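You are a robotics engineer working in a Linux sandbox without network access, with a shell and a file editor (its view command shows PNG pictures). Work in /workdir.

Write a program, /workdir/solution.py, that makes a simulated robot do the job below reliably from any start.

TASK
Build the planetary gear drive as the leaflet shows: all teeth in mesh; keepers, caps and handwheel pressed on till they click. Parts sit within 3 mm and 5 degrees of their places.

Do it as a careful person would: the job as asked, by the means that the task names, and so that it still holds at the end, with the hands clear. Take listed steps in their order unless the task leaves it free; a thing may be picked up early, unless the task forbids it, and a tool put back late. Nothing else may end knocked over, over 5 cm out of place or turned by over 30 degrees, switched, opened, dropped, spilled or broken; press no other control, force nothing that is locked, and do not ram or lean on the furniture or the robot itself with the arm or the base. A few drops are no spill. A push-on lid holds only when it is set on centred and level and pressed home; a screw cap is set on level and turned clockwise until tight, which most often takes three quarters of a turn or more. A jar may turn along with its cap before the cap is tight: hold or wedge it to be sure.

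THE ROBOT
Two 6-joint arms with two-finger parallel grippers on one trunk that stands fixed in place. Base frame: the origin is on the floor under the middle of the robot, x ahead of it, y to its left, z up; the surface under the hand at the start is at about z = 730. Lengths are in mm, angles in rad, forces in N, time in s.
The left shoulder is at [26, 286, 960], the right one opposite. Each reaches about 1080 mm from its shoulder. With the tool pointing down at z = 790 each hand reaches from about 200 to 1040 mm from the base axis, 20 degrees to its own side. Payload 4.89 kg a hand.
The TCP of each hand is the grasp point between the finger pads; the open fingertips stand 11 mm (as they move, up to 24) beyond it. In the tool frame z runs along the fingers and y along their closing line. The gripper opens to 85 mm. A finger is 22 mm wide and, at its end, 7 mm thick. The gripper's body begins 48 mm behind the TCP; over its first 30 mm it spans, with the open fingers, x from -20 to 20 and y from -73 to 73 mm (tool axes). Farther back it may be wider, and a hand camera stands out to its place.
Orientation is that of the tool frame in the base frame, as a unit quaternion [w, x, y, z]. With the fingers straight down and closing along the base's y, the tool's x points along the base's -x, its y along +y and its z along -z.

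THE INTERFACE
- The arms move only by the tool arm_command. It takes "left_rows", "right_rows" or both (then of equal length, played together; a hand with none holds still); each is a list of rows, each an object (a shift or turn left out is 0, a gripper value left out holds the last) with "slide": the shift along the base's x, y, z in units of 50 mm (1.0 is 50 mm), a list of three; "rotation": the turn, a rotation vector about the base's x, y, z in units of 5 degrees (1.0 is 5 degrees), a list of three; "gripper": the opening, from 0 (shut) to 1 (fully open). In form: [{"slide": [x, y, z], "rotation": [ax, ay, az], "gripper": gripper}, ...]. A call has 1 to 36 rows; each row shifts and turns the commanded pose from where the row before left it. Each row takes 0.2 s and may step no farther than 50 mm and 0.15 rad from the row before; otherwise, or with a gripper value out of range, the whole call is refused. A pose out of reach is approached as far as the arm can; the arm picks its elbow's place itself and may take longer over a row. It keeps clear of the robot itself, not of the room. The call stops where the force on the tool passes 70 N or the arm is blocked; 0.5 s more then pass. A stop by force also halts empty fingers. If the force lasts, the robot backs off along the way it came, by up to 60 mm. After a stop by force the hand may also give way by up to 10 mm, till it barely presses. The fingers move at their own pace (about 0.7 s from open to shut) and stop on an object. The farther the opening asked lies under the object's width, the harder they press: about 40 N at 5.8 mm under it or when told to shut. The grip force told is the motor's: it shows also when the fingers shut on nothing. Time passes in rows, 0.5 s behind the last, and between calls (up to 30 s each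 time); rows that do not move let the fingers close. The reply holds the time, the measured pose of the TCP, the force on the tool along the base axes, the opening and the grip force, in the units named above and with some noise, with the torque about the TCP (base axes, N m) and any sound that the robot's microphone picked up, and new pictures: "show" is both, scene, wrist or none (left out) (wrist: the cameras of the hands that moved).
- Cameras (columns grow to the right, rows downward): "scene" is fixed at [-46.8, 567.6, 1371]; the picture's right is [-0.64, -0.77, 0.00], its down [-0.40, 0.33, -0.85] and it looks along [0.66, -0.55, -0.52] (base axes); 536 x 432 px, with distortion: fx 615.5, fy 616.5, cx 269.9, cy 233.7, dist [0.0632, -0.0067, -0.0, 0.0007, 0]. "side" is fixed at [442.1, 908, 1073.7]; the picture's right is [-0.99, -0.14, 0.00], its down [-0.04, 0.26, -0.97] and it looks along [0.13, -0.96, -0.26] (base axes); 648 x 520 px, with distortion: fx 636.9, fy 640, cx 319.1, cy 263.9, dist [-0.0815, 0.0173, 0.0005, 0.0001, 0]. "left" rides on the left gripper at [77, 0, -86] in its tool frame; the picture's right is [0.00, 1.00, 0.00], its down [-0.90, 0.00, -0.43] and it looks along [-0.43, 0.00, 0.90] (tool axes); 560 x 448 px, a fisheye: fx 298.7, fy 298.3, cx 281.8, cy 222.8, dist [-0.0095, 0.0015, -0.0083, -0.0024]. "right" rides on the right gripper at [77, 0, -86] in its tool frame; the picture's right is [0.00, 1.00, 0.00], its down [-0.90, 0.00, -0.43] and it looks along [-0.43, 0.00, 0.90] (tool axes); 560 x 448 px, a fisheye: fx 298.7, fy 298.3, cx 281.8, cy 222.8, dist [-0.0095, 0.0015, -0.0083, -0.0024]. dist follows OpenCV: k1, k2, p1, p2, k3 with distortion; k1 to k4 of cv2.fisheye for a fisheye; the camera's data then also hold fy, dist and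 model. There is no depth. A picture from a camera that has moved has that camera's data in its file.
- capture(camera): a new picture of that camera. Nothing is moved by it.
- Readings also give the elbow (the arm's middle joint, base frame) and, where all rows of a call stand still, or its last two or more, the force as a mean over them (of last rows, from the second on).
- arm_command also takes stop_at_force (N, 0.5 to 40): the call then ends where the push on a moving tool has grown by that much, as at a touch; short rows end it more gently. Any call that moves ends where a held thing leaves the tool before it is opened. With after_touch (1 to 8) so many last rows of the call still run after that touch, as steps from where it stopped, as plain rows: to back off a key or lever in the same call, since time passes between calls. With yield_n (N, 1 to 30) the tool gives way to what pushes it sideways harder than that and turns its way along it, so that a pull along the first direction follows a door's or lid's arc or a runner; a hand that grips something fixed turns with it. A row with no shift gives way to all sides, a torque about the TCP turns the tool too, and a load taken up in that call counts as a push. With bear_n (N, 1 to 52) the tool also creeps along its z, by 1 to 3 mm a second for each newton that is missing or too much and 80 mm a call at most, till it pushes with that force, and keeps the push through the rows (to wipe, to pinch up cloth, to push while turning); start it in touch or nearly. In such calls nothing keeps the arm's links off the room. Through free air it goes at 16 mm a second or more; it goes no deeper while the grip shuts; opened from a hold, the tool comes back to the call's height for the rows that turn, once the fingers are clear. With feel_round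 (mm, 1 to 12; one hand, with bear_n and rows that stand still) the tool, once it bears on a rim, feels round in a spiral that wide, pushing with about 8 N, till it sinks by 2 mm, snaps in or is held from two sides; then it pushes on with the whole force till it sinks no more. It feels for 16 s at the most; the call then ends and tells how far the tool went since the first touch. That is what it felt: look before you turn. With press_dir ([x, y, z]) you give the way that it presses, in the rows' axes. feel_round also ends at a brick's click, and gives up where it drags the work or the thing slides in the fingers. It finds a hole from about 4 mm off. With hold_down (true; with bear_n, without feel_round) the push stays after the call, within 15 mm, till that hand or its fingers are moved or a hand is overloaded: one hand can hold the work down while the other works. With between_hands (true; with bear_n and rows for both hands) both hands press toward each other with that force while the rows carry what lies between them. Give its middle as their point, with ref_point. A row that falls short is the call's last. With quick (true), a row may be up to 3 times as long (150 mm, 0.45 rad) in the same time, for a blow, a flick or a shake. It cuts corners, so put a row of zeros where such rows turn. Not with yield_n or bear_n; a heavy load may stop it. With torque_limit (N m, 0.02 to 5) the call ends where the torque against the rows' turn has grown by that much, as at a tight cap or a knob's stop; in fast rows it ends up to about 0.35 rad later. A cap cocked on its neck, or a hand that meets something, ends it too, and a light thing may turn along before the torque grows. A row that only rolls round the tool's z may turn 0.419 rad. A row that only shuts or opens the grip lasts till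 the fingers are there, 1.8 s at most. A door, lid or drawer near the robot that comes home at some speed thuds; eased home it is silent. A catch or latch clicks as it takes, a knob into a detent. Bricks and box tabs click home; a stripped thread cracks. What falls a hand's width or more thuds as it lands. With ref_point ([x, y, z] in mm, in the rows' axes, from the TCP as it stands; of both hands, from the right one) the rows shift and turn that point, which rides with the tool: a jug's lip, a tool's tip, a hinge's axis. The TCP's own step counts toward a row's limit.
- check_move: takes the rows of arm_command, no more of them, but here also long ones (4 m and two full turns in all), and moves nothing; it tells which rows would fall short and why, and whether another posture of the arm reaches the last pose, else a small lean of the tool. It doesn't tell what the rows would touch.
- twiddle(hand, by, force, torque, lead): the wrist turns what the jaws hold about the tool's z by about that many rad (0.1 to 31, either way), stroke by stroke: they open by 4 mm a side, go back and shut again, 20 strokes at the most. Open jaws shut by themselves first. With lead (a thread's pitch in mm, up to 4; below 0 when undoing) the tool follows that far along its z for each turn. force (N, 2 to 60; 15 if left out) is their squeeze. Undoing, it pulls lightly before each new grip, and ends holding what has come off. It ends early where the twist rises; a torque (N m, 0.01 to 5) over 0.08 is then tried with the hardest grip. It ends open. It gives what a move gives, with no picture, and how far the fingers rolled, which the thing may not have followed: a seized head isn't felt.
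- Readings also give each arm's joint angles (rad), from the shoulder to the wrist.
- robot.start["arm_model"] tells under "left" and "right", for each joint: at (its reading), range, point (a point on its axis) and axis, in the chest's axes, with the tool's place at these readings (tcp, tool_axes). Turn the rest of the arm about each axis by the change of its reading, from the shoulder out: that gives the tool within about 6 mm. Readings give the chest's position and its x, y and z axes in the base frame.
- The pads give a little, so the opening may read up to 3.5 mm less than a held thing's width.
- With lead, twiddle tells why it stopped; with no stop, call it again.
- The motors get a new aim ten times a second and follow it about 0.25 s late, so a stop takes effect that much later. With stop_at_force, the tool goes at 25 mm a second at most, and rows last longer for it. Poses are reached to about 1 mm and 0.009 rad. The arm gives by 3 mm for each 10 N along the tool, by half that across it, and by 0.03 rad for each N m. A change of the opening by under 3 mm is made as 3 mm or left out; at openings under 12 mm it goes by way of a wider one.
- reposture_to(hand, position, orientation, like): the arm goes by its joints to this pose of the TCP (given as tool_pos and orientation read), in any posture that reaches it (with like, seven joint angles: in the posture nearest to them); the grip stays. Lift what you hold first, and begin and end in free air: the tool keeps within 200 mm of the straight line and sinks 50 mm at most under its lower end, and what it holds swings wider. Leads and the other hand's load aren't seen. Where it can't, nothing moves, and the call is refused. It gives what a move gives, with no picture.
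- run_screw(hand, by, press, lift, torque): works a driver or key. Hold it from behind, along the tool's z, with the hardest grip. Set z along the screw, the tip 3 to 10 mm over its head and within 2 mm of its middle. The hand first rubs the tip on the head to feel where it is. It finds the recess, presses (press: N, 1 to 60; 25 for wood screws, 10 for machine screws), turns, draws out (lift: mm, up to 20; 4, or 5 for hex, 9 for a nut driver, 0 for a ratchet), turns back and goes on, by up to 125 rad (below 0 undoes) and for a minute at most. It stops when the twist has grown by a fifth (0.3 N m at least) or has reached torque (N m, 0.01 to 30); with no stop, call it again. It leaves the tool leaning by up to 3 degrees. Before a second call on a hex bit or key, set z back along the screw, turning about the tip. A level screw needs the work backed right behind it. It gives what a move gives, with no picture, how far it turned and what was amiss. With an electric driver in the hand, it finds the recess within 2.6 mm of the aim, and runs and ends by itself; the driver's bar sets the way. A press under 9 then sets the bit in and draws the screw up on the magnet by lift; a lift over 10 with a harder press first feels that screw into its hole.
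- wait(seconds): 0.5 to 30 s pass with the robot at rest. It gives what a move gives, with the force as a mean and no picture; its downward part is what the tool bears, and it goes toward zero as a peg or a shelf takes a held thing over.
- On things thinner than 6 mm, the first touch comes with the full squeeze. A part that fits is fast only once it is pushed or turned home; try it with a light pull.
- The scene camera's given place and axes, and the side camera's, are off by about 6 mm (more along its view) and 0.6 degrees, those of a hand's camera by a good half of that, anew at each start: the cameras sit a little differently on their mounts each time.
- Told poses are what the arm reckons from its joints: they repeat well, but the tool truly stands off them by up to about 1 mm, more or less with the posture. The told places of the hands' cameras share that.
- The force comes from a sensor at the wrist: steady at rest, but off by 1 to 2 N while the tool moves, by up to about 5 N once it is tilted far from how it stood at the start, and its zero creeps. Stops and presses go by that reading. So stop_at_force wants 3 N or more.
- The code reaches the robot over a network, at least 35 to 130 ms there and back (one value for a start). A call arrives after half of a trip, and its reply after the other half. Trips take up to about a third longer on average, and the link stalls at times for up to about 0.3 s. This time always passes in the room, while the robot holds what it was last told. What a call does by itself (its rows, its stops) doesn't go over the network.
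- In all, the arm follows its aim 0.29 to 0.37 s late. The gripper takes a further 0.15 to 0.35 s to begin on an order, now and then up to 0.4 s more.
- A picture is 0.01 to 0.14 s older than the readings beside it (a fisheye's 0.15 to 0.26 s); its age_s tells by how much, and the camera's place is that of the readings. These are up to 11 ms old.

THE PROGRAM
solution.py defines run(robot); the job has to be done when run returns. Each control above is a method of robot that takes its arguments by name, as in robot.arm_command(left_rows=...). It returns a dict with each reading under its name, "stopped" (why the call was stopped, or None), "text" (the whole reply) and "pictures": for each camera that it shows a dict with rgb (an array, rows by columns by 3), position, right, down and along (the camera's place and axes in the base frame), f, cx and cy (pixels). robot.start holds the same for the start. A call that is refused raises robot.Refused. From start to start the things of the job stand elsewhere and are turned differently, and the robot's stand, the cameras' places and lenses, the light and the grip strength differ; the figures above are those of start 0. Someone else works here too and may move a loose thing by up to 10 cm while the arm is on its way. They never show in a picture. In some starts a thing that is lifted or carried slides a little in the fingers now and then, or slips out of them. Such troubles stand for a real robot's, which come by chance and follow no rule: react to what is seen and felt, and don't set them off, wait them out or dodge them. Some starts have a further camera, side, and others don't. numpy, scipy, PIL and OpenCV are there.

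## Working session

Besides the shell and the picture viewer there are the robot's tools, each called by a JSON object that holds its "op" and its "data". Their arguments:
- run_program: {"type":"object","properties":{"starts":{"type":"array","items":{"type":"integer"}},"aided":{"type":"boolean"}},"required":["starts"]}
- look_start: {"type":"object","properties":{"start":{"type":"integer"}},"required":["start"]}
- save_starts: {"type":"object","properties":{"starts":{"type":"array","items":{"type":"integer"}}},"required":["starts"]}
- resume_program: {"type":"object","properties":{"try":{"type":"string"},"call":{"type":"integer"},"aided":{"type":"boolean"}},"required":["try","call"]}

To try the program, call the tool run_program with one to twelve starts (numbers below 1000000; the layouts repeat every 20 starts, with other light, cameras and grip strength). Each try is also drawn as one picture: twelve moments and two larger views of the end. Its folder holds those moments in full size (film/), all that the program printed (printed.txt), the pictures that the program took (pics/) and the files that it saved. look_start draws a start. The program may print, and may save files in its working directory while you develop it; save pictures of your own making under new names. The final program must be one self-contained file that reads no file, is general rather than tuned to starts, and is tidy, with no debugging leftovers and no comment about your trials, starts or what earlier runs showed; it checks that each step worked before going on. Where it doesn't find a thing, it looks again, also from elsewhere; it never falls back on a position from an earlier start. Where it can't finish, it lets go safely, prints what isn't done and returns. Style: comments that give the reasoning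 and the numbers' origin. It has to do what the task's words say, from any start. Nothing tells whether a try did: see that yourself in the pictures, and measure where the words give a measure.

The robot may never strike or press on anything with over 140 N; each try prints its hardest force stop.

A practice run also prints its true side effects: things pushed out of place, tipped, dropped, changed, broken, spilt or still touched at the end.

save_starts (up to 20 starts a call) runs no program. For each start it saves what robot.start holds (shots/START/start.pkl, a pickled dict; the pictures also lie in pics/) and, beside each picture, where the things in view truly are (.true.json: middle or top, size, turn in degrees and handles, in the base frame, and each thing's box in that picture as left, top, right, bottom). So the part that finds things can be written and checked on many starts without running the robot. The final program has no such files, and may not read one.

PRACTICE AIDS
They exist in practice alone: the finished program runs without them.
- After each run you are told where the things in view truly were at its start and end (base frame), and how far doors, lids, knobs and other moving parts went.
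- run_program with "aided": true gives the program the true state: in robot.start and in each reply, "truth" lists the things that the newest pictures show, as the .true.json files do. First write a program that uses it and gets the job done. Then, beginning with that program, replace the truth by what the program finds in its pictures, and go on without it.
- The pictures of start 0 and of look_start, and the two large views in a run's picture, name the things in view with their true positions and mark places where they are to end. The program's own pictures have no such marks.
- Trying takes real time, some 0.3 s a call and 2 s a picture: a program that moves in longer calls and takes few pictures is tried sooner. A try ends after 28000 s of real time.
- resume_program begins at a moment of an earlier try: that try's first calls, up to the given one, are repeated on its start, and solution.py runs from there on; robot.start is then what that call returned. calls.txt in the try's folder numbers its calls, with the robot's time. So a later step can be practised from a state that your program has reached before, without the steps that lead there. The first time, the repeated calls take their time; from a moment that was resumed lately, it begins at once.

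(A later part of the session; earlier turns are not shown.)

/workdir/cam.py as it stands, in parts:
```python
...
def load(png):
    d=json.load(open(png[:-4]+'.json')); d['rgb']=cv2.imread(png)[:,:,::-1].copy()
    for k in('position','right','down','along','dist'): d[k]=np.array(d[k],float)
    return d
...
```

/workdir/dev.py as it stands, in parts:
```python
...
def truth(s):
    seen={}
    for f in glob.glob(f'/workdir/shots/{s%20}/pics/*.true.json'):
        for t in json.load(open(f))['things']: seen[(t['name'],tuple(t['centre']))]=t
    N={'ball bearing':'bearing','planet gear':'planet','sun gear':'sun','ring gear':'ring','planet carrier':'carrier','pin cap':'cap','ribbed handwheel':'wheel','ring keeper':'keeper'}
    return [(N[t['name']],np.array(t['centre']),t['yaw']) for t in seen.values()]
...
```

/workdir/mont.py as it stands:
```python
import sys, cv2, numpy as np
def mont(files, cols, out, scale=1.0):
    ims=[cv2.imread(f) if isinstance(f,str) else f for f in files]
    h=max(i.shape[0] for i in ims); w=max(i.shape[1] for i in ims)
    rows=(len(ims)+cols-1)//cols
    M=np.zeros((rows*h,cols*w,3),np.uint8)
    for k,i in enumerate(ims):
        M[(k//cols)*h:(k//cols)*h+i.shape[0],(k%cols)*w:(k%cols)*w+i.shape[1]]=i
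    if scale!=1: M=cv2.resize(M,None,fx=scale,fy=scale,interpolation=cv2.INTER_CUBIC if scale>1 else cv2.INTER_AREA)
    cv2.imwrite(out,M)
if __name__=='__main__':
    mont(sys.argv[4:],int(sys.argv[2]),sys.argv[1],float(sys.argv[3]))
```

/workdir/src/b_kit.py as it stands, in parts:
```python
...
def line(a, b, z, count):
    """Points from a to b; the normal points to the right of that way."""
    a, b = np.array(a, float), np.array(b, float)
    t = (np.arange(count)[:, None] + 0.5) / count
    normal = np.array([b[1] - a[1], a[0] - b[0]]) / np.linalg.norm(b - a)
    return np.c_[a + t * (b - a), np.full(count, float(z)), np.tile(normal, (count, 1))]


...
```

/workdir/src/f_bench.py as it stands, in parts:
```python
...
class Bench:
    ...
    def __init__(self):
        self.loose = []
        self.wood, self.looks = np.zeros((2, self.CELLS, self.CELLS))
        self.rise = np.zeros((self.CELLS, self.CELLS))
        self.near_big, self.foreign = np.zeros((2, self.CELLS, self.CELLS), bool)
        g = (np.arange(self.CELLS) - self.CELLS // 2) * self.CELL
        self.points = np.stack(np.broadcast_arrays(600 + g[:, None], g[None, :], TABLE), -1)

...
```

View /workdir/runs/021_start1/film.png

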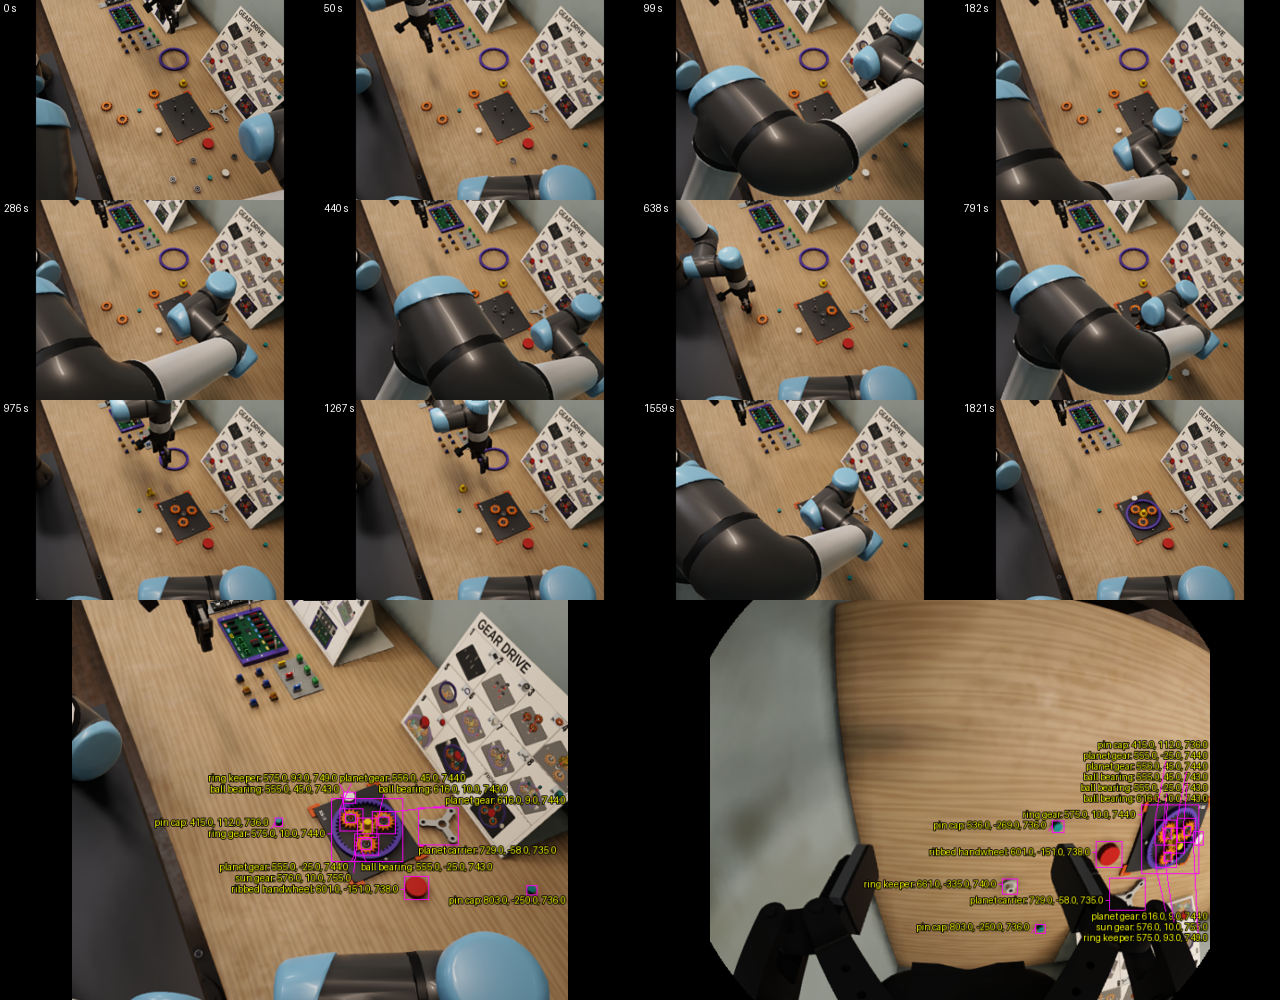

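```bash
cd /workdir && sed -n '/^868 /,/^956 /p' runs/021_start1/trace.txt | grep -v "view" | cut -c1-330 | sed -n 1,80p; cat runs/021_start1/printed.txt | tail -20 | cut -c1-250
```

```text
868 t1559 r n5  pos[ 556.8  -100.3   821.96] yaw0 F[0.3, -0.6, 0.2] M[0.09, 0.04, 0.0] w85.3 g0 
869 t1560 r n1  pos[ 556.5  -100.4   822.16] yaw0 F[0.0, -0.3, 0.0] M[0.04, 0.0, 0.0] w85.3 g0 
870 t1562 r n5  pos[ 662.5  -216.5   821.56] yaw0 F[-0.2, -0.6, 0.6] M[0.07, -0.01, -0.01] w85.3 g0 
871 t1562 r n1  pos[ 662.4  -216.2   821.56] yaw0 F[-0.2, -0.7, 0.6] M[0.09, -0.02, 0.0] w85.3 g0 
# stray keeper [ 620.16 -103.33  741.49] axis [ 0.02 -0.03 -1.  ] [0.58 0.59]
# stray grip [ 629.77 -103.21  767.3 ] [  0.04 -30.    58.6 ] 15 6.0 cost 2.97 room 2.01 -0.97
872 t1567 r n4  pos[ 630.2  -103.3   836.76] yaw0 F[-0.2, -1.1, 0.5] M[0.17, -0.03, -0.01] w27.3 g0 
873 t1569 r n6  pos[ 630.1  -103.3   798.56] yaw0 F[0.5, -1.6, 0.3] M[0.19, 0.02, -0.16] w27.3 g0 
874 t1572 r n12 {'stop_at_force': 6} pos[ 630.   -103.3   766.76] yaw0 F[0.3, -1.8, 0.6] M[0.23, -0.01, -0.18] w27.3 g0 
875 t1573 r n1  pos[ 630.   -103.2   766.86] yaw0 F[0.0, -1.6, 1.2] M[0.2, -0.04, -0.17] w14.3 g18 
876 t1574 r n1  pos[ 630.   -103.2   766.86] yaw0 F[0.4, -1.6, 1.1] M[0.21, 0.0, -0.16] w14.3 g19 
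# spot [ 680. -200.  730.] 37.82
877 t1576 r n5  pos[ 629.9  -102.9   836.86] yaw0 F[0.4, -1.7, 0.1] M[0.21, 0.03, -0.18] w14.3 g18 
878 t1578 r n5  pos[ 630.2  -103.6   836.76] yaw0 F[0.1, -0.4, 0.3] M[0.06, 0.02, 0.0] w14.3 g18 
879 t1581 r n14  pos[ 679.5  -225.6   836.66] yaw0 F[-0.6, -0.4, 0.1] M[0.05, -0.07, -0.01] w14.3 g19 
880 t1584 r n9  pos[ 680.   -225.3   836.96] yaw90 F[0.4, -0.8, -1.2] M[0.24, 0.09, -0.04] w14.3 g19 
881 t1586 r n19 {'stop_at_force': 6} pos[ 679.6  -225.2   803.06] yaw90 F[0.5, -1.0, -1.1] M[0.24, 0.11, -0.01] w6.5 g0 stopped in row 9 (right hand): the held thing left the tool; the commanded pose is now the measured one
882 t1587 r n4  pos[ 679.6  -225.2   803.06] yaw90 F[0.8, -0.9, -1.2] M[0.26, 0.13, 0.03] w6.5 g0 
# TROUBLE the right arm: stopped in row 9 (right hand): the held thing left the tool; the commanded pose is now the measured one
883 t1588 r n1  pos[ 679.6  -225.2   803.06] yaw90 F[0.8, -1.2, -1.0] M[0.25, 0.13, 0.03] w6.5 g0 
884 t1589 r n2  pos[ 679.8  -225.1   806.36] yaw90 F[0.6, -0.9, -1.1] M[0.25, 0.11, 0.0] w6.5 g0 
885 t1592 r n9  pos[ 679.6  -224.8   806.26] yaw90 F[-0.2, -0.7, 0.2] M[0.1, -0.03, -0.01] w6.5 g0 
886 t1595 r n14  pos[575.6  -72.8  828.56] yaw90 F[0.0, -0.6, 0.5] M[0.1, -0.02, 0.0] w85.3 g0 
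887 t1596 r n1  pos[575.6  -73.   828.46] yaw0 F[0.3, -0.7, 0.5] M[0.11, 0.03, -0.01] w85.3 g0 
# after keeper [ 3.13 -4.74  0.    0.  ] 0.19 0.0
888 t1598 r n7  pos[ 716.8  -221.3   914.26] yaw0 F[-0.5, -0.3, 0.5] M[0.03, -0.06, 0.0] w85.3 g0 
889 t1599 r n1  pos[ 716.8  -221.1   914.26] yaw0 F[-0.4, -0.2, 0.7] M[0.03, -0.05, 0.0] w85.3 g0 
# blobs [ 640.   -220.99] [([639.0, -304.0], 0.91), ([797.0, -54.0], 0.78), ([797.0, -35.0], 0.76), ([797.0, -16.0], 0.76), ([797.0, 4.0], 0.75), ([797.0, -73.0], 0.74), ([797.0, -91.0], 0.66), ([553.0, -119.0], 0.6), ([796.0, -160.0], 0.58), ([796.0, -110.0], 0.56), ([545.0, -86.0], 0.42), ([603.0, -89.0], 0.36)]
890 t1602 r n5  pos[ 690.1  -304.3   822.76] yaw0 F[-0.3, -0.6, 0.8] M[0.09, -0.03, -0.02] w85.3 g0 
891 t1603 r n1  pos[ 690.1  -304.4   822.56] yaw0 F[-0.1, -0.7, 0.6] M[0.09, 0.0, -0.01] w85.3 g0 
892 t1604 r n4  pos[ 689.9  -188.6   822.16] yaw0 F[-0.1, -0.6, 0.0] M[0.06, -0.02, -0.01] w85.3 g0 
893 t1605 r n1  pos[ 689.8  -188.7   822.26] yaw0 F[0.0, -0.7, -0.1] M[0.08, -0.01, -0.01] w85.3 g0 
894 t1607 r n5  pos[ 583.3  -304.2   822.36] yaw0 F[0.0, -0.2, 0.2] M[0.03, 0.0, -0.01] w85.3 g0 
895 t1608 r n1  pos[ 583.3  -304.2   822.46] yaw0 F[0.0, -0.2, 0.0] M[0.02, -0.01, 0.0] w85.3 g0 
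896 t1609 r n5  pos[ 689.6  -419.4   821.76] yaw0 F[-0.3, -0.5, 0.4] M[0.08, -0.05, -0.01] w85.3 g0 
897 t1610 r n1  pos[ 689.7  -419.5   821.66] yaw0 F[-0.2, -0.8, 0.2] M[0.11, -0.03, -0.01] w85.3 g0 
# stray keeper [ 640.11 -308.22  740.81] axis [ 0.02 -0.01 -1.  ] [0.57 0.54]
# stray grip [ 649.71 -308.96  766.63] [ -4.73 -30.    58.77] 15 6.0 cost 2.83 room 2.07 -0.83
898 t1615 r n4  pos[ 650.1  -308.2   837.46] yaw0 F[-0.3, -0.7, 0.4] M[0.08, -0.04, -0.01] w27.3 g0 
899 t1616 r n6  pos[ 649.5  -308.6   798.36] yaw-5 F[0.3, -1.4, 0.6] M[0.18, -0.01, -0.15] w27.3 g0 
900 t1620 r n12 {'stop_at_force': 6} pos[ 650.1  -309.2   766.36] yaw-5 F[0.2, -1.5, 0.7] M[0.2, -0.03, -0.16] w27.3 g0 
901 t1621 r n1  pos[ 650.1  -309.2   766.26] yaw-5 F[0.3, -1.5, 0.5] M[0.2, -0.01, -0.16] w14.3 g19 
902 t1622 r n1  pos[ 650.1  -309.2   766.26] yaw-5 F[0.3, -1.7, 0.5] M[0.23, 0.0, -0.18] w14.3 g19 
# spot [ 640. -300.  730.] 39.74
903 t1623 r n5  pos[ 649.6  -308.7   836.66] yaw-5 F[0.1, -1.5, 0.6] M[0.18, -0.02, -0.17] w14.3 g19 
904 t1625 r n5  pos[ 649.8  -308.3   836.56] yaw-5 F[0.0, -1.0, 0.3] M[0.16, -0.01, -0.01] w14.3 g19 
905 t1628 r n14  pos[ 639.7  -326.1   836.76] yaw-5 F[-0.7, -0.6, 0.7] M[0.1, -0.1, -0.01] w14.3 g19 
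906 t1630 r n9  pos[ 636.2  -309.6   842.26] yaw90 F[1.8, -3.2, -1.3] M[0.33, 0.25, 0.02] w14.3 g20 the right forearm leant on something, up to 159 N | hardest press of base, trunk or arm so far: 149 N | stops so far: 1 | stopped in row 6 (right hand): the arm was blocked (forearm on something outside); the commanded pose is now
907 t1632 r n4  pos[ 636.3  -309.    841.96] yaw90 F[0.2, -0.4, -0.5] M[0.11, 0.07, -0.05] w14.3 g19 the right forearm leant on something, up to 46 N | hardest press of base, trunk or arm so far: 149 N | stops so far: 1
# TROUBLE the right arm: stopped in row 6 (right hand): the arm was blocked (forearm on something outside); the commanded pose is now the measured one
908 t1632 r n1  pos[ 636.3  -309.    841.96] yaw92 F[0.2, -0.5, -0.2] M[0.1, 0.08, -0.04] w14.3 g19 the right forearm leant on something, up to 25 N | hardest press of base, trunk or arm so far: 149 N | stops so far: 1
909 t1634 r n6  pos[ 637.   -311.4   840.86] yaw92 F[-0.3, -0.1, 0.3] M[0.01, -0.02, -0.02] w14.3 g19 the right forearm leant on something, up to 25 N | hardest press of base, trunk or arm so far: 149 N | stops so far: 1
910 t1635 r n2  pos[ 640.   -327.1   841.16] yaw92 F[-0.5, -0.6, 0.2] M[0.1, -0.07, -0.02] w14.3 g18 hardest press of base, trunk or arm so far: 149 N | stops so far: 1
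911 t1640 r n17 {'stop_at_force': 6} pos[ 640.4  -327.3   778.56] yaw90 F[0.0, -0.5, 0.7] M[0.08, 0.0, 0.0] w14.3 g19 hardest press of base, trunk or arm so far: 149 N | stops so far: 1
912 t1642 r n13 {'stop_at_force': 4} pos[ 640.5  -327.3   772.46] yaw90 F[0.5, 0.0, 1.7] M[0.03, 0.04, 0.0] w14.3 g19 hardest press of base, trunk or arm so far: 149 N | stops so far: 1 | stopped in row 7 (right hand): the force on the tool changed by as much as was asked; the commanded pose now lies on the row's line, as far al
913 t1643 r n1  pos[ 640.5  -327.3   772.46] yaw90 F[0.2, -0.1, 0.7] M[0.03, 0.02, -0.01] w26.7 g0 hardest press of base, trunk or arm so far: 149 N | stops so far: 1
914 t1644 r n3  pos[ 640.4  -327.2   813.66] yaw90 F[-0.2, -0.4, 0.0] M[0.05, -0.03, -0.01] w26.7 g0 hardest press of base, trunk or arm so far: 149 N | stops so far: 1
915 t1648 r n14  pos[575.4  -73.5  827.76] yaw90 F[-0.2, -0.4, 0.3] M[0.07, -0.05, -0.01] w85.3 g0 hardest press of base, trunk or arm so far: 149 N | stops so far: 1
916 t1648 r n1  pos[575.5  -73.7  827.86] yaw0 F[-0.3, -0.4, 0.3] M[0.07, -0.06, -0.01] w85.3 g0 hardest press of base, trunk or arm so far: 149 N | stops so far: 1
# after keeper [ 3.82 -4.01  0.    0.  ] 0.21 0.0
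917 t1651 r n9  pos[ 676.6  -321.6   914.66] yaw0 F[-0.3, -0.6, 0.5] M[0.07, -0.02, -0.02] w85.3 g0 hardest press of base, trunk or arm so far: 149 N | stops so far: 1
918 t1652 r n1  pos[ 676.6  -321.4   914.56] yaw0 F[-0.6, -0.7, 0.3] M[0.1, -0.08, -0.02] w85.3 g0 hardest press of base, trunk or arm so far: 149 N | stops so far: 1
# blobs [ 600.   -321.03] [([641.0, -315.0], 0.86), ([583.0, -123.0], 0.57), ([618.0, -124.0], 0.57), ([481.0, -112.0], 0.54), ([489.0, -134.0], 0.3)]
919 t1655 r n4  pos[ 691.1  -315.5   822.36] yaw0 F[-0.1, -0.7, 0.7] M[0.08, 0.0, 0.0] w85.3 g0 hardest press of base, trunk or arm so far: 149 N | stops so far: 1
920 t1655 r n1  pos[ 691.2  -315.5   822.16] yaw0 F[0.1, -0.8, 0.5] M[0.11, 0.03, -0.01] w85.3 g0 hardest press of base, trunk or arm so far: 149 N | stops so far: 1
921 t1657 r n4  pos[ 691.1  -200.    822.36] yaw0 F[0.0, -0.7, 0.7] M[0.12, 0.0, -0.01] w85.3 g0 hardest press of base, trunk or arm so far: 149 N | stops so far: 1
922 t1658 r n1  pos[ 691.1  -199.6   822.26] yaw0 F[0.1, -0.5, 1.0] M[0.08, 0.02, -0.01] w85.3 g0 hardest press of base, trunk or arm so far: 149 N | stops so far: 1
923 t1660 r n5  pos[ 583.7  -315.3   822.26] yaw0 F[0.4, -0.1, 0.5] M[0.02, 0.05, 0.0] w85.3 g0 hardest press of base, trunk or arm so far: 149 N | stops so far: 1
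924 t1660 r n1  pos[ 583.9  -315.1   822.26] yaw0 F[0.4, -0.1, 0.9] M[0.03, 0.04, 0.0] w85.3 g0 hardest press of base, trunk or arm so far: 149 N | stops so far: 1
925 t1662 r n5  pos[ 691.4  -431.6   822.36] yaw0 F[-0.2, -0.5, 0.5] M[0.07, -0.03, 0.0] w85.3 g0 hardest press of base, trunk or arm so far: 149 N | stops so far: 1
926 t1663 r n1  pos[ 691.3  -431.2   822.46] yaw0 F[-0.2, -0.5, 0.6] M[0.08, -0.03, -0.01] w85.3 g0 hardest press of base, trunk or arm so far: 149 N | stops so far: 1
# stray keeper [ 644.32 -315.59  741.28] axis [ 0.02 -0.01 -1.  ] [0.58 0.53]
# stray grip [ 653.36 -318.97  767.1 ] [-20.47 -30.    59.05] 15 6.0 cost 2.82 room 2.12 -0.82
927 t1668 r n4  pos[ 653.   -318.4   837.36] yaw0 F[0.3, -0.7, 0.2] M[0.1, 0.02, -0.01] w27.3 g0 hardest press of base, trunk or arm so far: 149 N | stops so far: 1
928 t1670 r n6  pos[ 653.3  -319.1   798.96] yaw-20 F[0.6, -1.2, 0.6] M[0.15, 0.04, -0.1] w27.3 g0 hardest press of base, trunk or arm so far: 149 N | stops so far: 1
929 t1673 r n12 {'stop_at_force': 6} pos[ 653.6  -319.    766.96] yaw-20 F[0.6, -1.6, 0.7] M[0.21, 0.04, -0.13] w27.3 g0 hardest press of base, trunk or arm so far: 149 N | stops so far: 1
930 t1674 r n1  pos[ 653.   -318.7   767.26] yaw-20 F[0.9, -1.0, 1.2] M[0.13, 0.1, -0.1] w14.3 g19 hardest press of base, trunk or arm so far: 149 N | stops so far: 1
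931 t1675 r n1  pos[ 653.   -318.8   767.26] yaw-20 F[0.8, -1.1, 1.4] M[0.14, 0.08, -0.11] w14.3 g20 hardest press of base, trunk or arm so far: 149 N | stops so far: 1
# spot [ 660. -320.  730.] 39.87
932 t1677 r n5  pos[ 653.5  -318.8   836.46] yaw-20 F[0.2, -1.4, 0.2] M[0.18, 0.01, -0.15] w14.3 g19 hardest press of base, trunk or arm so far: 149 N | stops so far: 1
Step 3: fake drop.
Step 4: fake drop.
Step 5: fake drop.
Step 6: fake drop.
Step 7: fake drop.
Step 8: fake drop.
Step 9: fake drop.
Step 9: the ring slid in the fingers.
Step 10: fake drop.
Step 11: fake drop.
Step 11: the right arm: stopped in row 9 (right hand): the held thing left the tool; the commanded pose is now the measured one.
Step 11: the right arm: stopped in row 6 (right hand): the arm was blocked (forearm on something outside); the commanded pose is now the measured one.
Step 11: the right arm: stopped in row 6 (right hand): the arm was blocked (forearm on something outside); the commanded pose is now the measured one.
Step 11: the right arm: stopped in row 5 (right hand): the arm was blocked; the commanded pose is now the measured one.
Step 11: the right arm: stopped in row 5 (right hand): the arm was blocked; the commanded pose is now the measured one.
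Step 11: the right arm: stopped in row 5 (right hand): the arm was blocked; the commanded pose is now the measured one.
Step 11: the right arm: stopped in row 5 (right hand): the arm was blocked (forearm on something outside); the commanded pose is now the measured one.
Step 11: the right arm: stopped in row 5 (right hand): the arm was blocked; the commanded pose is now the measured one.
Step 11: the right arm: stopped in row 5 (right hand): the arm was blocked; the commanded pose is now the measured one.
Stopped: the keeper could not be fitted. Not fitted: keeper, carrier, cap, cap, cap, wheel.
```

```bash
cd /workdir && grep -l "leant" runs/*/trace.txt; ls -d runs/013* runs/014*; cat > t_walls.py <<'E'
from dev import *
import gzip,os
ims=[]
best={}
for d in sorted(glob.glob('runs/0*_start*')):
    if os.path.exists(d+'/state0.gz'): best[int(d.split('start')[1])%20]=d
for s in range(20):
    if s not in best: print('none',s); continue
    hs,b,built,n=pickle.load(gzip.open(best[s]+'/state0.gz'))
    w=b['wood'].astype(float)/np.maximum(b['looks'].astype(float),1e-3)
    im=np.dstack([w*200,w*200,w*200]); im[b['looks']==0]=(90,0,0); im[b['near_big']]=im[b['near_big']]*0.6+np.array([0,0,100])
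    im=im[::-1,::-1].astype(np.uint8).copy()[80:330]
    cv2.putText(im,str(s),(5,15),0,0.6,(0,255,255),1)
    for y in (-600,600): cv2.line(im,(200-y//4,0),(200-y//4,250),(0,255,0),1)
    ims.append(im)
    t=truth(s); P=np.array([c for k,c,y in t])
    print(s,best[s],'plate',hs[0]['plate'][:2].round(),'x',P[:,0].min(),P[:,0].max(),'y',P[:,1].min(),P[:,1].max())
rows=[np.hstack(ims[i:i+4]+[0*ims[0]]*(4-len(ims[i:i+4]))) for i in range(0,len(ims),4)]
cv2.imwrite('v/a.png',np.vstack(rows))
E
python3 t_walls.py; python3 - <<'E'
import pickle,numpy as np
s=pickle.load(open('/workdir/shots/1/start.pkl','rb'))
import pprint
pprint.pprint(s['arm_model']['right'],width=200); print(s.keys())
E
```

```text
runs/021_start1/trace.txt
runs/013_start11
runs/013_start12
runs/013_start13
runs/013_start14
runs/013_start16
runs/013_start17
runs/014_start18
runs/014_start19
runs/014_start20
runs/014_start21
runs/014_start22
runs/014_start23
runs/014_start24
runs/014_start26
runs/014_start27
runs/014_start28
runs/014_start30
runs/014_start35
0 runs/021_start0 plate [625.  10.] x 447.0 815.0 y -332.0 351.0
1 runs/021_start1 plate [575.  10.] x 294.0 803.0 y -284.0 322.0
2 runs/014_start22 plate [625.  10.] x 316.0 785.0 y -359.0 225.0
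3 runs/014_start23 plate [625.  11.] x 387.0 801.0 y -273.0 284.0
4 runs/014_start24 plate [575.  10.] x 447.0 739.0 y -415.0 354.0
5 runs/012_start5 plate [625. -40.] x 427.0 812.0 y -425.0 316.0
6 runs/014_start26 plate [625.   9.] x 434.0 784.0 y -433.0 392.0
7 runs/014_start27 plate [575.  10.] x 328.0 744.0 y -370.0 351.0
8 runs/014_start28 plate [725.  11.] x 505.0 894.0 y -379.0 351.0
9 runs/012_start9 plate [624.  10.] x 460.0 820.0 y -365.0 368.0
10 runs/014_start30 plate [725. -90.] x 480.0 923.0 y -498.0 235.0
11 runs/013_start11 plate [625.  10.] x 393.0 813.0 y -394.0 336.0
12 runs/013_start12 plate [575.  10.] x 388.0 764.0 y -360.0 372.0
13 runs/013_start13 plate [625.  10.] x 337.0 814.0 y -349.0 247.0
14 runs/013_start14 plate [625.  10.] x 397.0 800.0 y -309.0 354.0
15 runs/014_start35 plate [575. -40.] x 305.0 759.0 y -388.0 271.0
16 runs/013_start16 plate [675. -40.] x 465.0 836.0 y -335.0 239.0
17 runs/013_start17 plate [676.  10.] x 451.0 849.0 y -364.0 372.0
18 runs/014_start18 plate [575. -40.] x 299.0 710.0 y -455.0 222.0
19 runs/014_start19 plate [576. -40.] x 307.0 752.0 y -361.0 343.0
{'at': [-0.15621, 0.15813, 0.0, 1.73014, 1.88967, 1.57324, -0.15725],
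 'axis': [[0.0, 0.0, 1.0], [0.1556, 0.9878, 0.0], [0.0, 0.0, 0.0], [0.1556, 0.9878, 0.0], [-0.1556, -0.9878, 0.0], [-0.9878, 0.1556, -0.0014], [0.001, -0.0026, -1.0]],
 'point': [[60.0, -420.0, 0.0], [81.5, -283.7, 0.0], [81.5, -283.7, 0.0], [127.2, -423.5, 419.7], [495.1, -481.4, 297.3], [514.8, -356.0, 297.3], [613.7, -371.8, 197.5]],
 'range': [[-2.96706, 2.96706], [-1.65806, 1.95477], [0.0, 0.0], [0.03491, 2.86234], [-1.15192, 4.76475], [-2.96706, 2.96706], [-3.05433, 3.05433]],
 'slides': [False, False, False, False, False, False, False],
 'tcp': [613.9, -372.2, 55.4],
 'tool_axes': [[-1.0, -0.001, -0.001], [-0.001, 1.0, -0.0026], [0.001, -0.0026, -1.0]]}
dict_keys(['stopped', 'text', 't', 'left_tool_pos', 'left_orientation', 'left_ft_force', 'left_moment', 'left_gripper_width', 'left_grip_force', 'left_joint angles', 'left_elbow', 'right_tool_pos', 'right_orientation', 'right_ft_force', 'right_moment', 'right_gripper_width', 'right_grip_force', 'right_joint angles', 'right_elbow', 'chest position', 'chest axes', 'pictures', 'arm_model'])
```

View /workdir/v/a.png

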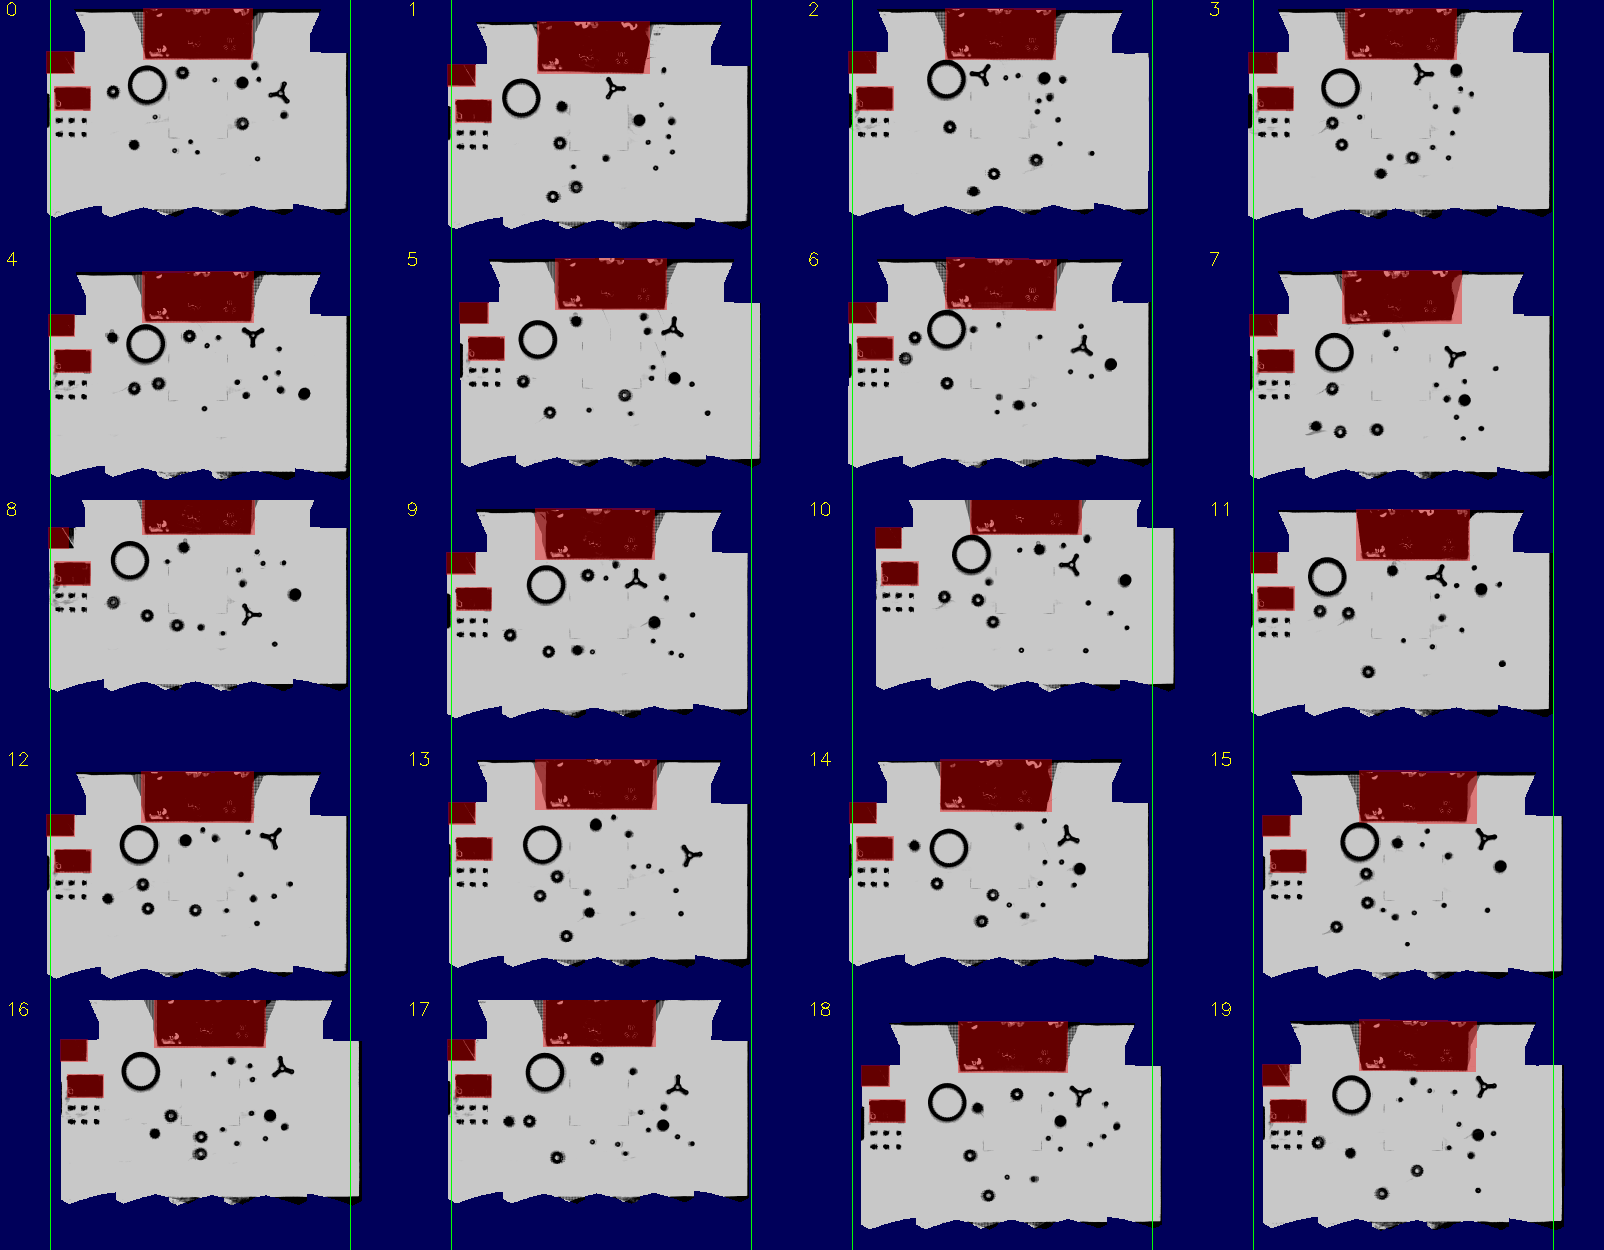

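```bash
cd /workdir && for s in 0 1; do grep -B3 -E "^# set down" runs/021_start$s/trace.txt | grep -v view | cut -c1-130 | grep -v "^--" | awk 'NR%4!=1' | head -40; done; grep "^# stray grip" runs/021_start1/trace.txt | cut -c1-110; cat t_rz.py t_reach.py | head -60
```

```text
98 t201 l n18 {'stop_at_force': 6} pos[520.6  179.9  772.09] yaw-90 F[-0.1, 0.2, -0.4] M[-0.03, -0.02, 0.01] w22.0 g39 
99 t205 l n16 {'stop_at_force': 4} pos[520.8  179.9  754.69] yaw-90 F[-0.6, -0.2, 0.5] M[0.01, -0.11, 0.0] w22.0 g39 stopped in ro
# set down [520.26 180.11 734.5 ] [-0.6 -0.2  0.5]
1235 t2529 l n18 {'stop_at_force': 6} pos[519.9  185.4  768.89] yaw-90 F[-0.9, 0.4, -0.4] M[-0.07, -0.14, 0.02] w21.5 g40 
1236 t2532 l n16 {'stop_at_force': 4} pos[519.9  185.6  756.19] yaw-90 F[-0.7, 0.4, 0.3] M[-0.05, -0.14, 0.03] w21.5 g38 stopped i
# set down [519.83 179.99 737.85] [-0.7  0.4  0.3]
138 t257 r n18 {'stop_at_force': 6} pos[ 480.2  -159.4   772.06] yaw90 F[0.0, -0.1, 0.1] M[0.04, 0.0, 0.01] w21.9 g24 
139 t260 r n16 {'stop_at_force': 4} pos[ 480.6  -159.4   755.66] yaw90 F[0.2, -0.2, 1.1] M[0.07, 0.0, 0.01] w21.9 g24 stopped in r
# set down [ 480.02 -159.84  735.48] [ 0.2 -0.2  1.1]
204 t378 r n18 {'stop_at_force': 6} pos[ 460.3  -159.4   772.16] yaw90 F[-0.1, 0.2, 0.4] M[-0.03, -0.02, 0.02] w21.9 g22 
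205 t381 r n16 {'stop_at_force': 4} pos[ 460.3  -159.3   756.46] yaw90 F[0.2, 0.1, 0.9] M[0.0, 0.0, 0.02] w21.9 g22 stopped in row
# set down [ 460.22 -159.85  736.27] [0.2 0.1 0.9]
269 t498 r n18 {'stop_at_force': 6} pos[ 680.6  -219.2   769.76] yaw90 F[0.1, 0.0, 0.6] M[0.02, 0.02, -0.02] w21.9 g24 
270 t502 r n16 {'stop_at_force': 4} pos[ 680.7  -219.2   754.76] yaw90 F[0.2, -0.1, 1.4] M[0.01, 0.04, 0.0] w21.9 g22 stopped in r
# set down [ 680.31 -220.02  735.59] [ 0.2 -0.1  1.4]
376 t688 l n15 {'stop_at_force': 6} pos[521.   199.4  782.48] yaw-90 F[-0.1, 0.1, 0.6] M[-0.02, -0.01, 0.05] w49.7 g27 
377 t693 l n25 {'stop_at_force': 4} pos[520.7  199.5  753.48] yaw-90 F[0.2, 0.3, 0.5] M[-0.06, 0.04, 0.04] w49.7 g28 stopped in ro
# set down [520.19 200.12 736.5 ] [0.2 0.3 0.5]
442 t806 r n17 {'stop_at_force': 6} pos[ 419.4  -153.7   774.56] yaw90 F[0.5, -0.5, -0.7] M[0.16, 0.13, -0.03] w50.0 g23 
443 t808 r n25 {'stop_at_force': 4} pos[ 419.3  -154.1   762.36] yaw90 F[-2.1, -2.6, 9.9] M[-1.2, 0.36, -0.23] w50.0 g22 stopped i
# set down [ 420.16 -140.04  754.36] [-2.1 -2.6  9.9]
532 t964 l n14 {'stop_at_force': 6} pos[519.7  221.5  788.28] yaw-90 F[-0.4, -0.8, -1.2] M[0.01, -0.02, 0.04] w42.1 g26 
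533 t968 l n30 {'stop_at_force': 4} pos[519.9  221.5  765.68] yaw-90 F[0.2, -0.4, -0.4] M[-0.02, -0.01, 0.01] w42.1 g25 stopped in
# set down [520.57 200.11 751.14] [ 0.2 -0.4 -0.4]
556 t1009 l n14 {'stop_at_force': 6} pos[500.   221.8  787.78] yaw-90 F[-0.4, -0.7, -1.2] M[-0.01, -0.03, 0.03] w40.0 g27 
557 t1013 l n30 {'stop_at_force': 4} pos[499.7  222.3  769.28] yaw-90 F[-0.2, -0.7, -0.7] M[0.0, -0.07, 0.05] w40.0 g27 stopped in
# set down [499.97 200.09 754.81] [-0.2 -0.7 -0.7]
580 t1054 l n14 {'stop_at_force': 6} pos[499.8  221.2  788.38] yaw-90 F[-0.4, -0.6, -1.4] M[-0.03, -0.03, 0.03] w39.7 g28 
581 t1058 l n30 {'stop_at_force': 4} pos[500.   221.2  768.18] yaw-90 F[0.5, -0.9, -0.5] M[0.05, 0.03, -0.01] w39.7 g27 stopped in
# set down [500.2  200.   753.34] [ 0.5 -0.9 -0.5]
604 t1100 l n14 {'stop_at_force': 6} pos[500.3  221.2  788.18] yaw-90 F[0.1, -0.5, -0.9] M[-0.02, 0.04, 0.01] w39.7 g26 
605 t1103 l n30 {'stop_at_force': 4} pos[500.8  221.5  769.18] yaw-90 F[0.1, -0.3, -0.2] M[-0.02, 0.0, 0.01] w39.7 g26 stopped in 
# set down [499.97 199.85 754.71] [ 0.1 -0.3 -0.2]
628 t1147 l n14 {'stop_at_force': 6} pos[479.9  222.5  787.68] yaw-90 F[-0.2, -0.7, -1.2] M[-0.01, 0.01, 0.03] w40.5 g23 
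629 t1151 l n30 {'stop_at_force': 4} pos[479.9  222.4  768.08] yaw-90 F[-0.3, -0.6, -0.4] M[-0.04, -0.04, 0.05] w40.5 g22 stopped 
# set down [479.87 200.17 754.04] [-0.3 -0.6 -0.4]
652 t1192 l n14 {'stop_at_force': 6} pos[480.3  221.4  787.38] yaw-90 F[-0.2, -0.3, -1.3] M[-0.04, 0.0, 0.02] w40.5 g27 
653 t1196 l n30 {'stop_at_force': 4} pos[479.9  221.5  767.38] yaw-90 F[-0.2, -0.3, -0.6] M[-0.04, -0.02, 0.04] w40.5 g26 stopped 
# set down [479.96 200.33 752.46] [-0.2 -0.3 -0.6]
676 t1240 l n18 {'stop_at_force': 6} pos[480.5  222.   772.28] yaw-90 F[-0.8, -0.9, -2.2] M[-0.16, -0.03, 0.1] w40.5 g27 
677 t1243 l n30 {'stop_at_force': 4} pos[480.3  221.6  763.08] yaw-90 F[-4.1, -1.6, 5.1] M[0.61, -0.03, 0.43] w40.5 g27 stopped in
# set down [480.17 200.3  764.  ] [-4.1 -1.6  5.1]
813 t1470 r n14 {'stop_at_force': 6} pos[ 480.   -179.5   785.06] yaw90 F[0.2, -0.3, 0.3] M[0.06, 0.02, 0.01] w25.9 g23 
814 t1473 r n20 {'stop_at_force': 4} pos[ 480.6  -179.5   767.76] yaw90 F[0.0, -0.8, 1.0] M[0.13, 0.01, 0.0] w25.9 g23 stopped in 
# set down [ 480.33 -179.97  741.25] [ 0.  -0.8  1. ]
# stray grip [591.79 -38.46 763.67] [10.77  0.   -2.29] 22 6.0 cost 0.32 room 8.14 1.68
# stray grip [540.14  17.41 764.01] [26.39  0.   -1.68] 22 6.0 cost 0.39 room 4.49 1.61
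# stray grip [ 613.85 -139.91  770.75] [-40.94   0.    -3.02] 22 6.0 cost 0.2 room 5.68 1.8
# stray grip [515.76  60.61 760.57] [-3.01  0.   -2.64] 49.5 6.0 cost 0.33 room 20.38 1.67
# stray grip [517.38 -64.55 780.38] [-26.42 -27.49  60.  ] 49.5 6.0 cost 0.25 room 7.17 1.75
# stray grip [546.84  10.63 778.16] [136.54   0.    34.72] 40 6.0 cost 2.23 room 2.66 -0.23
# stray grip [490.4  173.23 772.8 ] [-25.69   0.    35.12] 40 6.0 cost 1.61 room 50.0 0.39
# stray grip [499.61 191.75 770.89] [-92.11   0.    32.98] 40 6.0 cost 1.94 room 50.0 0.06
# stray grip [503.87 188.76 770.87] [-90.54   0.    35.12] 40 6.0 cost 1.97 room 50.0 0.03
# stray grip [479.67 122.73 771.91] [55.43  0.   37.43] 40 6.0 cost 1.85 room 50.0 0.15
# stray grip [470.57 185.9  770.52] [-83.8   0.   32.5] 40 6.0 cost 1.92 room 50.0 0.08
# stray grip [483.01 183.53 767.02] [-91.71 -30.    60.  ] 40 6.0 cost 1.44 room 50.0 0.56
# stray grip [590.21 -74.46 775.64] [20.69  0.   -0.62] 26 6.0 cost 0.39 room 22.01 1.61
# stray grip [ 629.77 -103.21  767.3 ] [  0.04 -30.    58.6 ] 15 6.0 cost 2.97 room 2.01 -0.97
# stray grip [ 649.71 -308.96  766.63] [ -4.73 -30.    58.77] 15 6.0 cost 2.83 room 2.07 -0.83
# stray grip [ 653.36 -318.97  767.1 ] [-20.47 -30.    59.05] 15 6.0 cost 2.82 room 2.12 -0.82
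from dev import *
# (r,z) edge map of round parts, near half and far half, from views where the centre is known from the plate
runs=sys.argv[1:]; acc={}
for run in runs:
    V=views(run); A=[v for v in V if v.info['tag']=='after']
    first=16-len(A) if run.startswith('010') else 0
    for v,(kind,pose) in zip(A,STEPS[first:]):
        h=Hand.__new__(Hand); h.plate=v.info['plate']; h.edge_bias=-0.05
        h.plate=h.plate_in(v); goal=compose(h.plate_in(v),np.array(pose,float))
        if kind in('carrier','ring'): continue
        R=np.arange(2,RADIUS[kind]+2,0.1); Z=np.arange(-2,HEIGHT[kind]+3,0.1)
        a0=np.arctan2(*(v.at-goal[:3])[1::-1])-goal[3]; out=[]
        for start,sweep in((a0-1.2,2.4),(a0+PI-1.2,2.4)):
            poses=goal+Z[:,None]*[0,0,1,0]
            out.append(np.array([edge_support(v,arc(r,0,24,start=start,sweep=sweep),poses,0.6,15).mean(1) for r in R]).T[::-1])
        acc.setdefault(kind,[]).append(np.dstack([out[0],out[1],out[1]]))
ims=[]
for kind,L in acc.items():
    m=np.mean(L,0); im=cv2.resize((np.clip(m/0.7,0,1)*255).astype(np.uint8)[:,:,::-1],None,fx=2,fy=2); H=im.shape[0]
    for r in range(2,int(RADIUS[kind])+2):
        for z in range(-2,int(HEIGHT[kind])+3): cv2.circle(im,(int((r-2)*20),H-1-int((z+2)*20)),2 if r%5==0 and z%5==0 else 1,(0,255,255) if r%5==0 and z%5==0 else (0,140,0),-1)
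    cv2.putText(im,kind,(2,14),0,0.5,(255,255,255),1); ims.append(im)
H=max(i.shape[0] for i in ims)
cv2.imwrite('v/a.png',np.hstack([np.pad(i,((H-i.shape[0],0),(0,10),(0,0))) for i in ims]))
def run(robot):
    job = Job(robot); restore(job, RESUME)
    hand = job.hands[1]
    job.take_turn(hand)
    def rows_to(poses):
        rows, pos, axes = [], hand.pos, hand.axes
        for p, yaw, lean in poses:
            a = tool_axes(yaw * DEG, lean * DEG)
            rows.append({'slide': ((p - pos) / 50).tolist(), 'rotation': (Rotation.from_matrix(a @ axes.T).as_rotvec() / (5 * DEG)).tolist()})
            pos, axes = p, a
        return rows
    first = True
    for yaw, lean in ((0, 60), (45, 60), (-45, 60), (0, -30), (90, -30), (-90, -30), (90, 60), (-90, 60)):
        print('yaw', yaw, 'lean', lean)
        for x in (350, 450, 550, 650, 750, 850):
            out = []
            for y in (-450, -300, -150, 0, 100):
                p = np.array([x, y, 755.0])
                r = robot.check_move(right_rows=rows_to([(p + [0, 0, 80], yaw, 0), (p + [0, 0, 80], yaw, lean), (p, yaw, lean)]))
                if first: print(r['text'], list(r)); first = False
                out.append(r['text'])
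            log(yaw, lean, x, out)
            print(x, ['X' if 'short' in o and 'no row' not in o.lower() else '.' for o in out])
```

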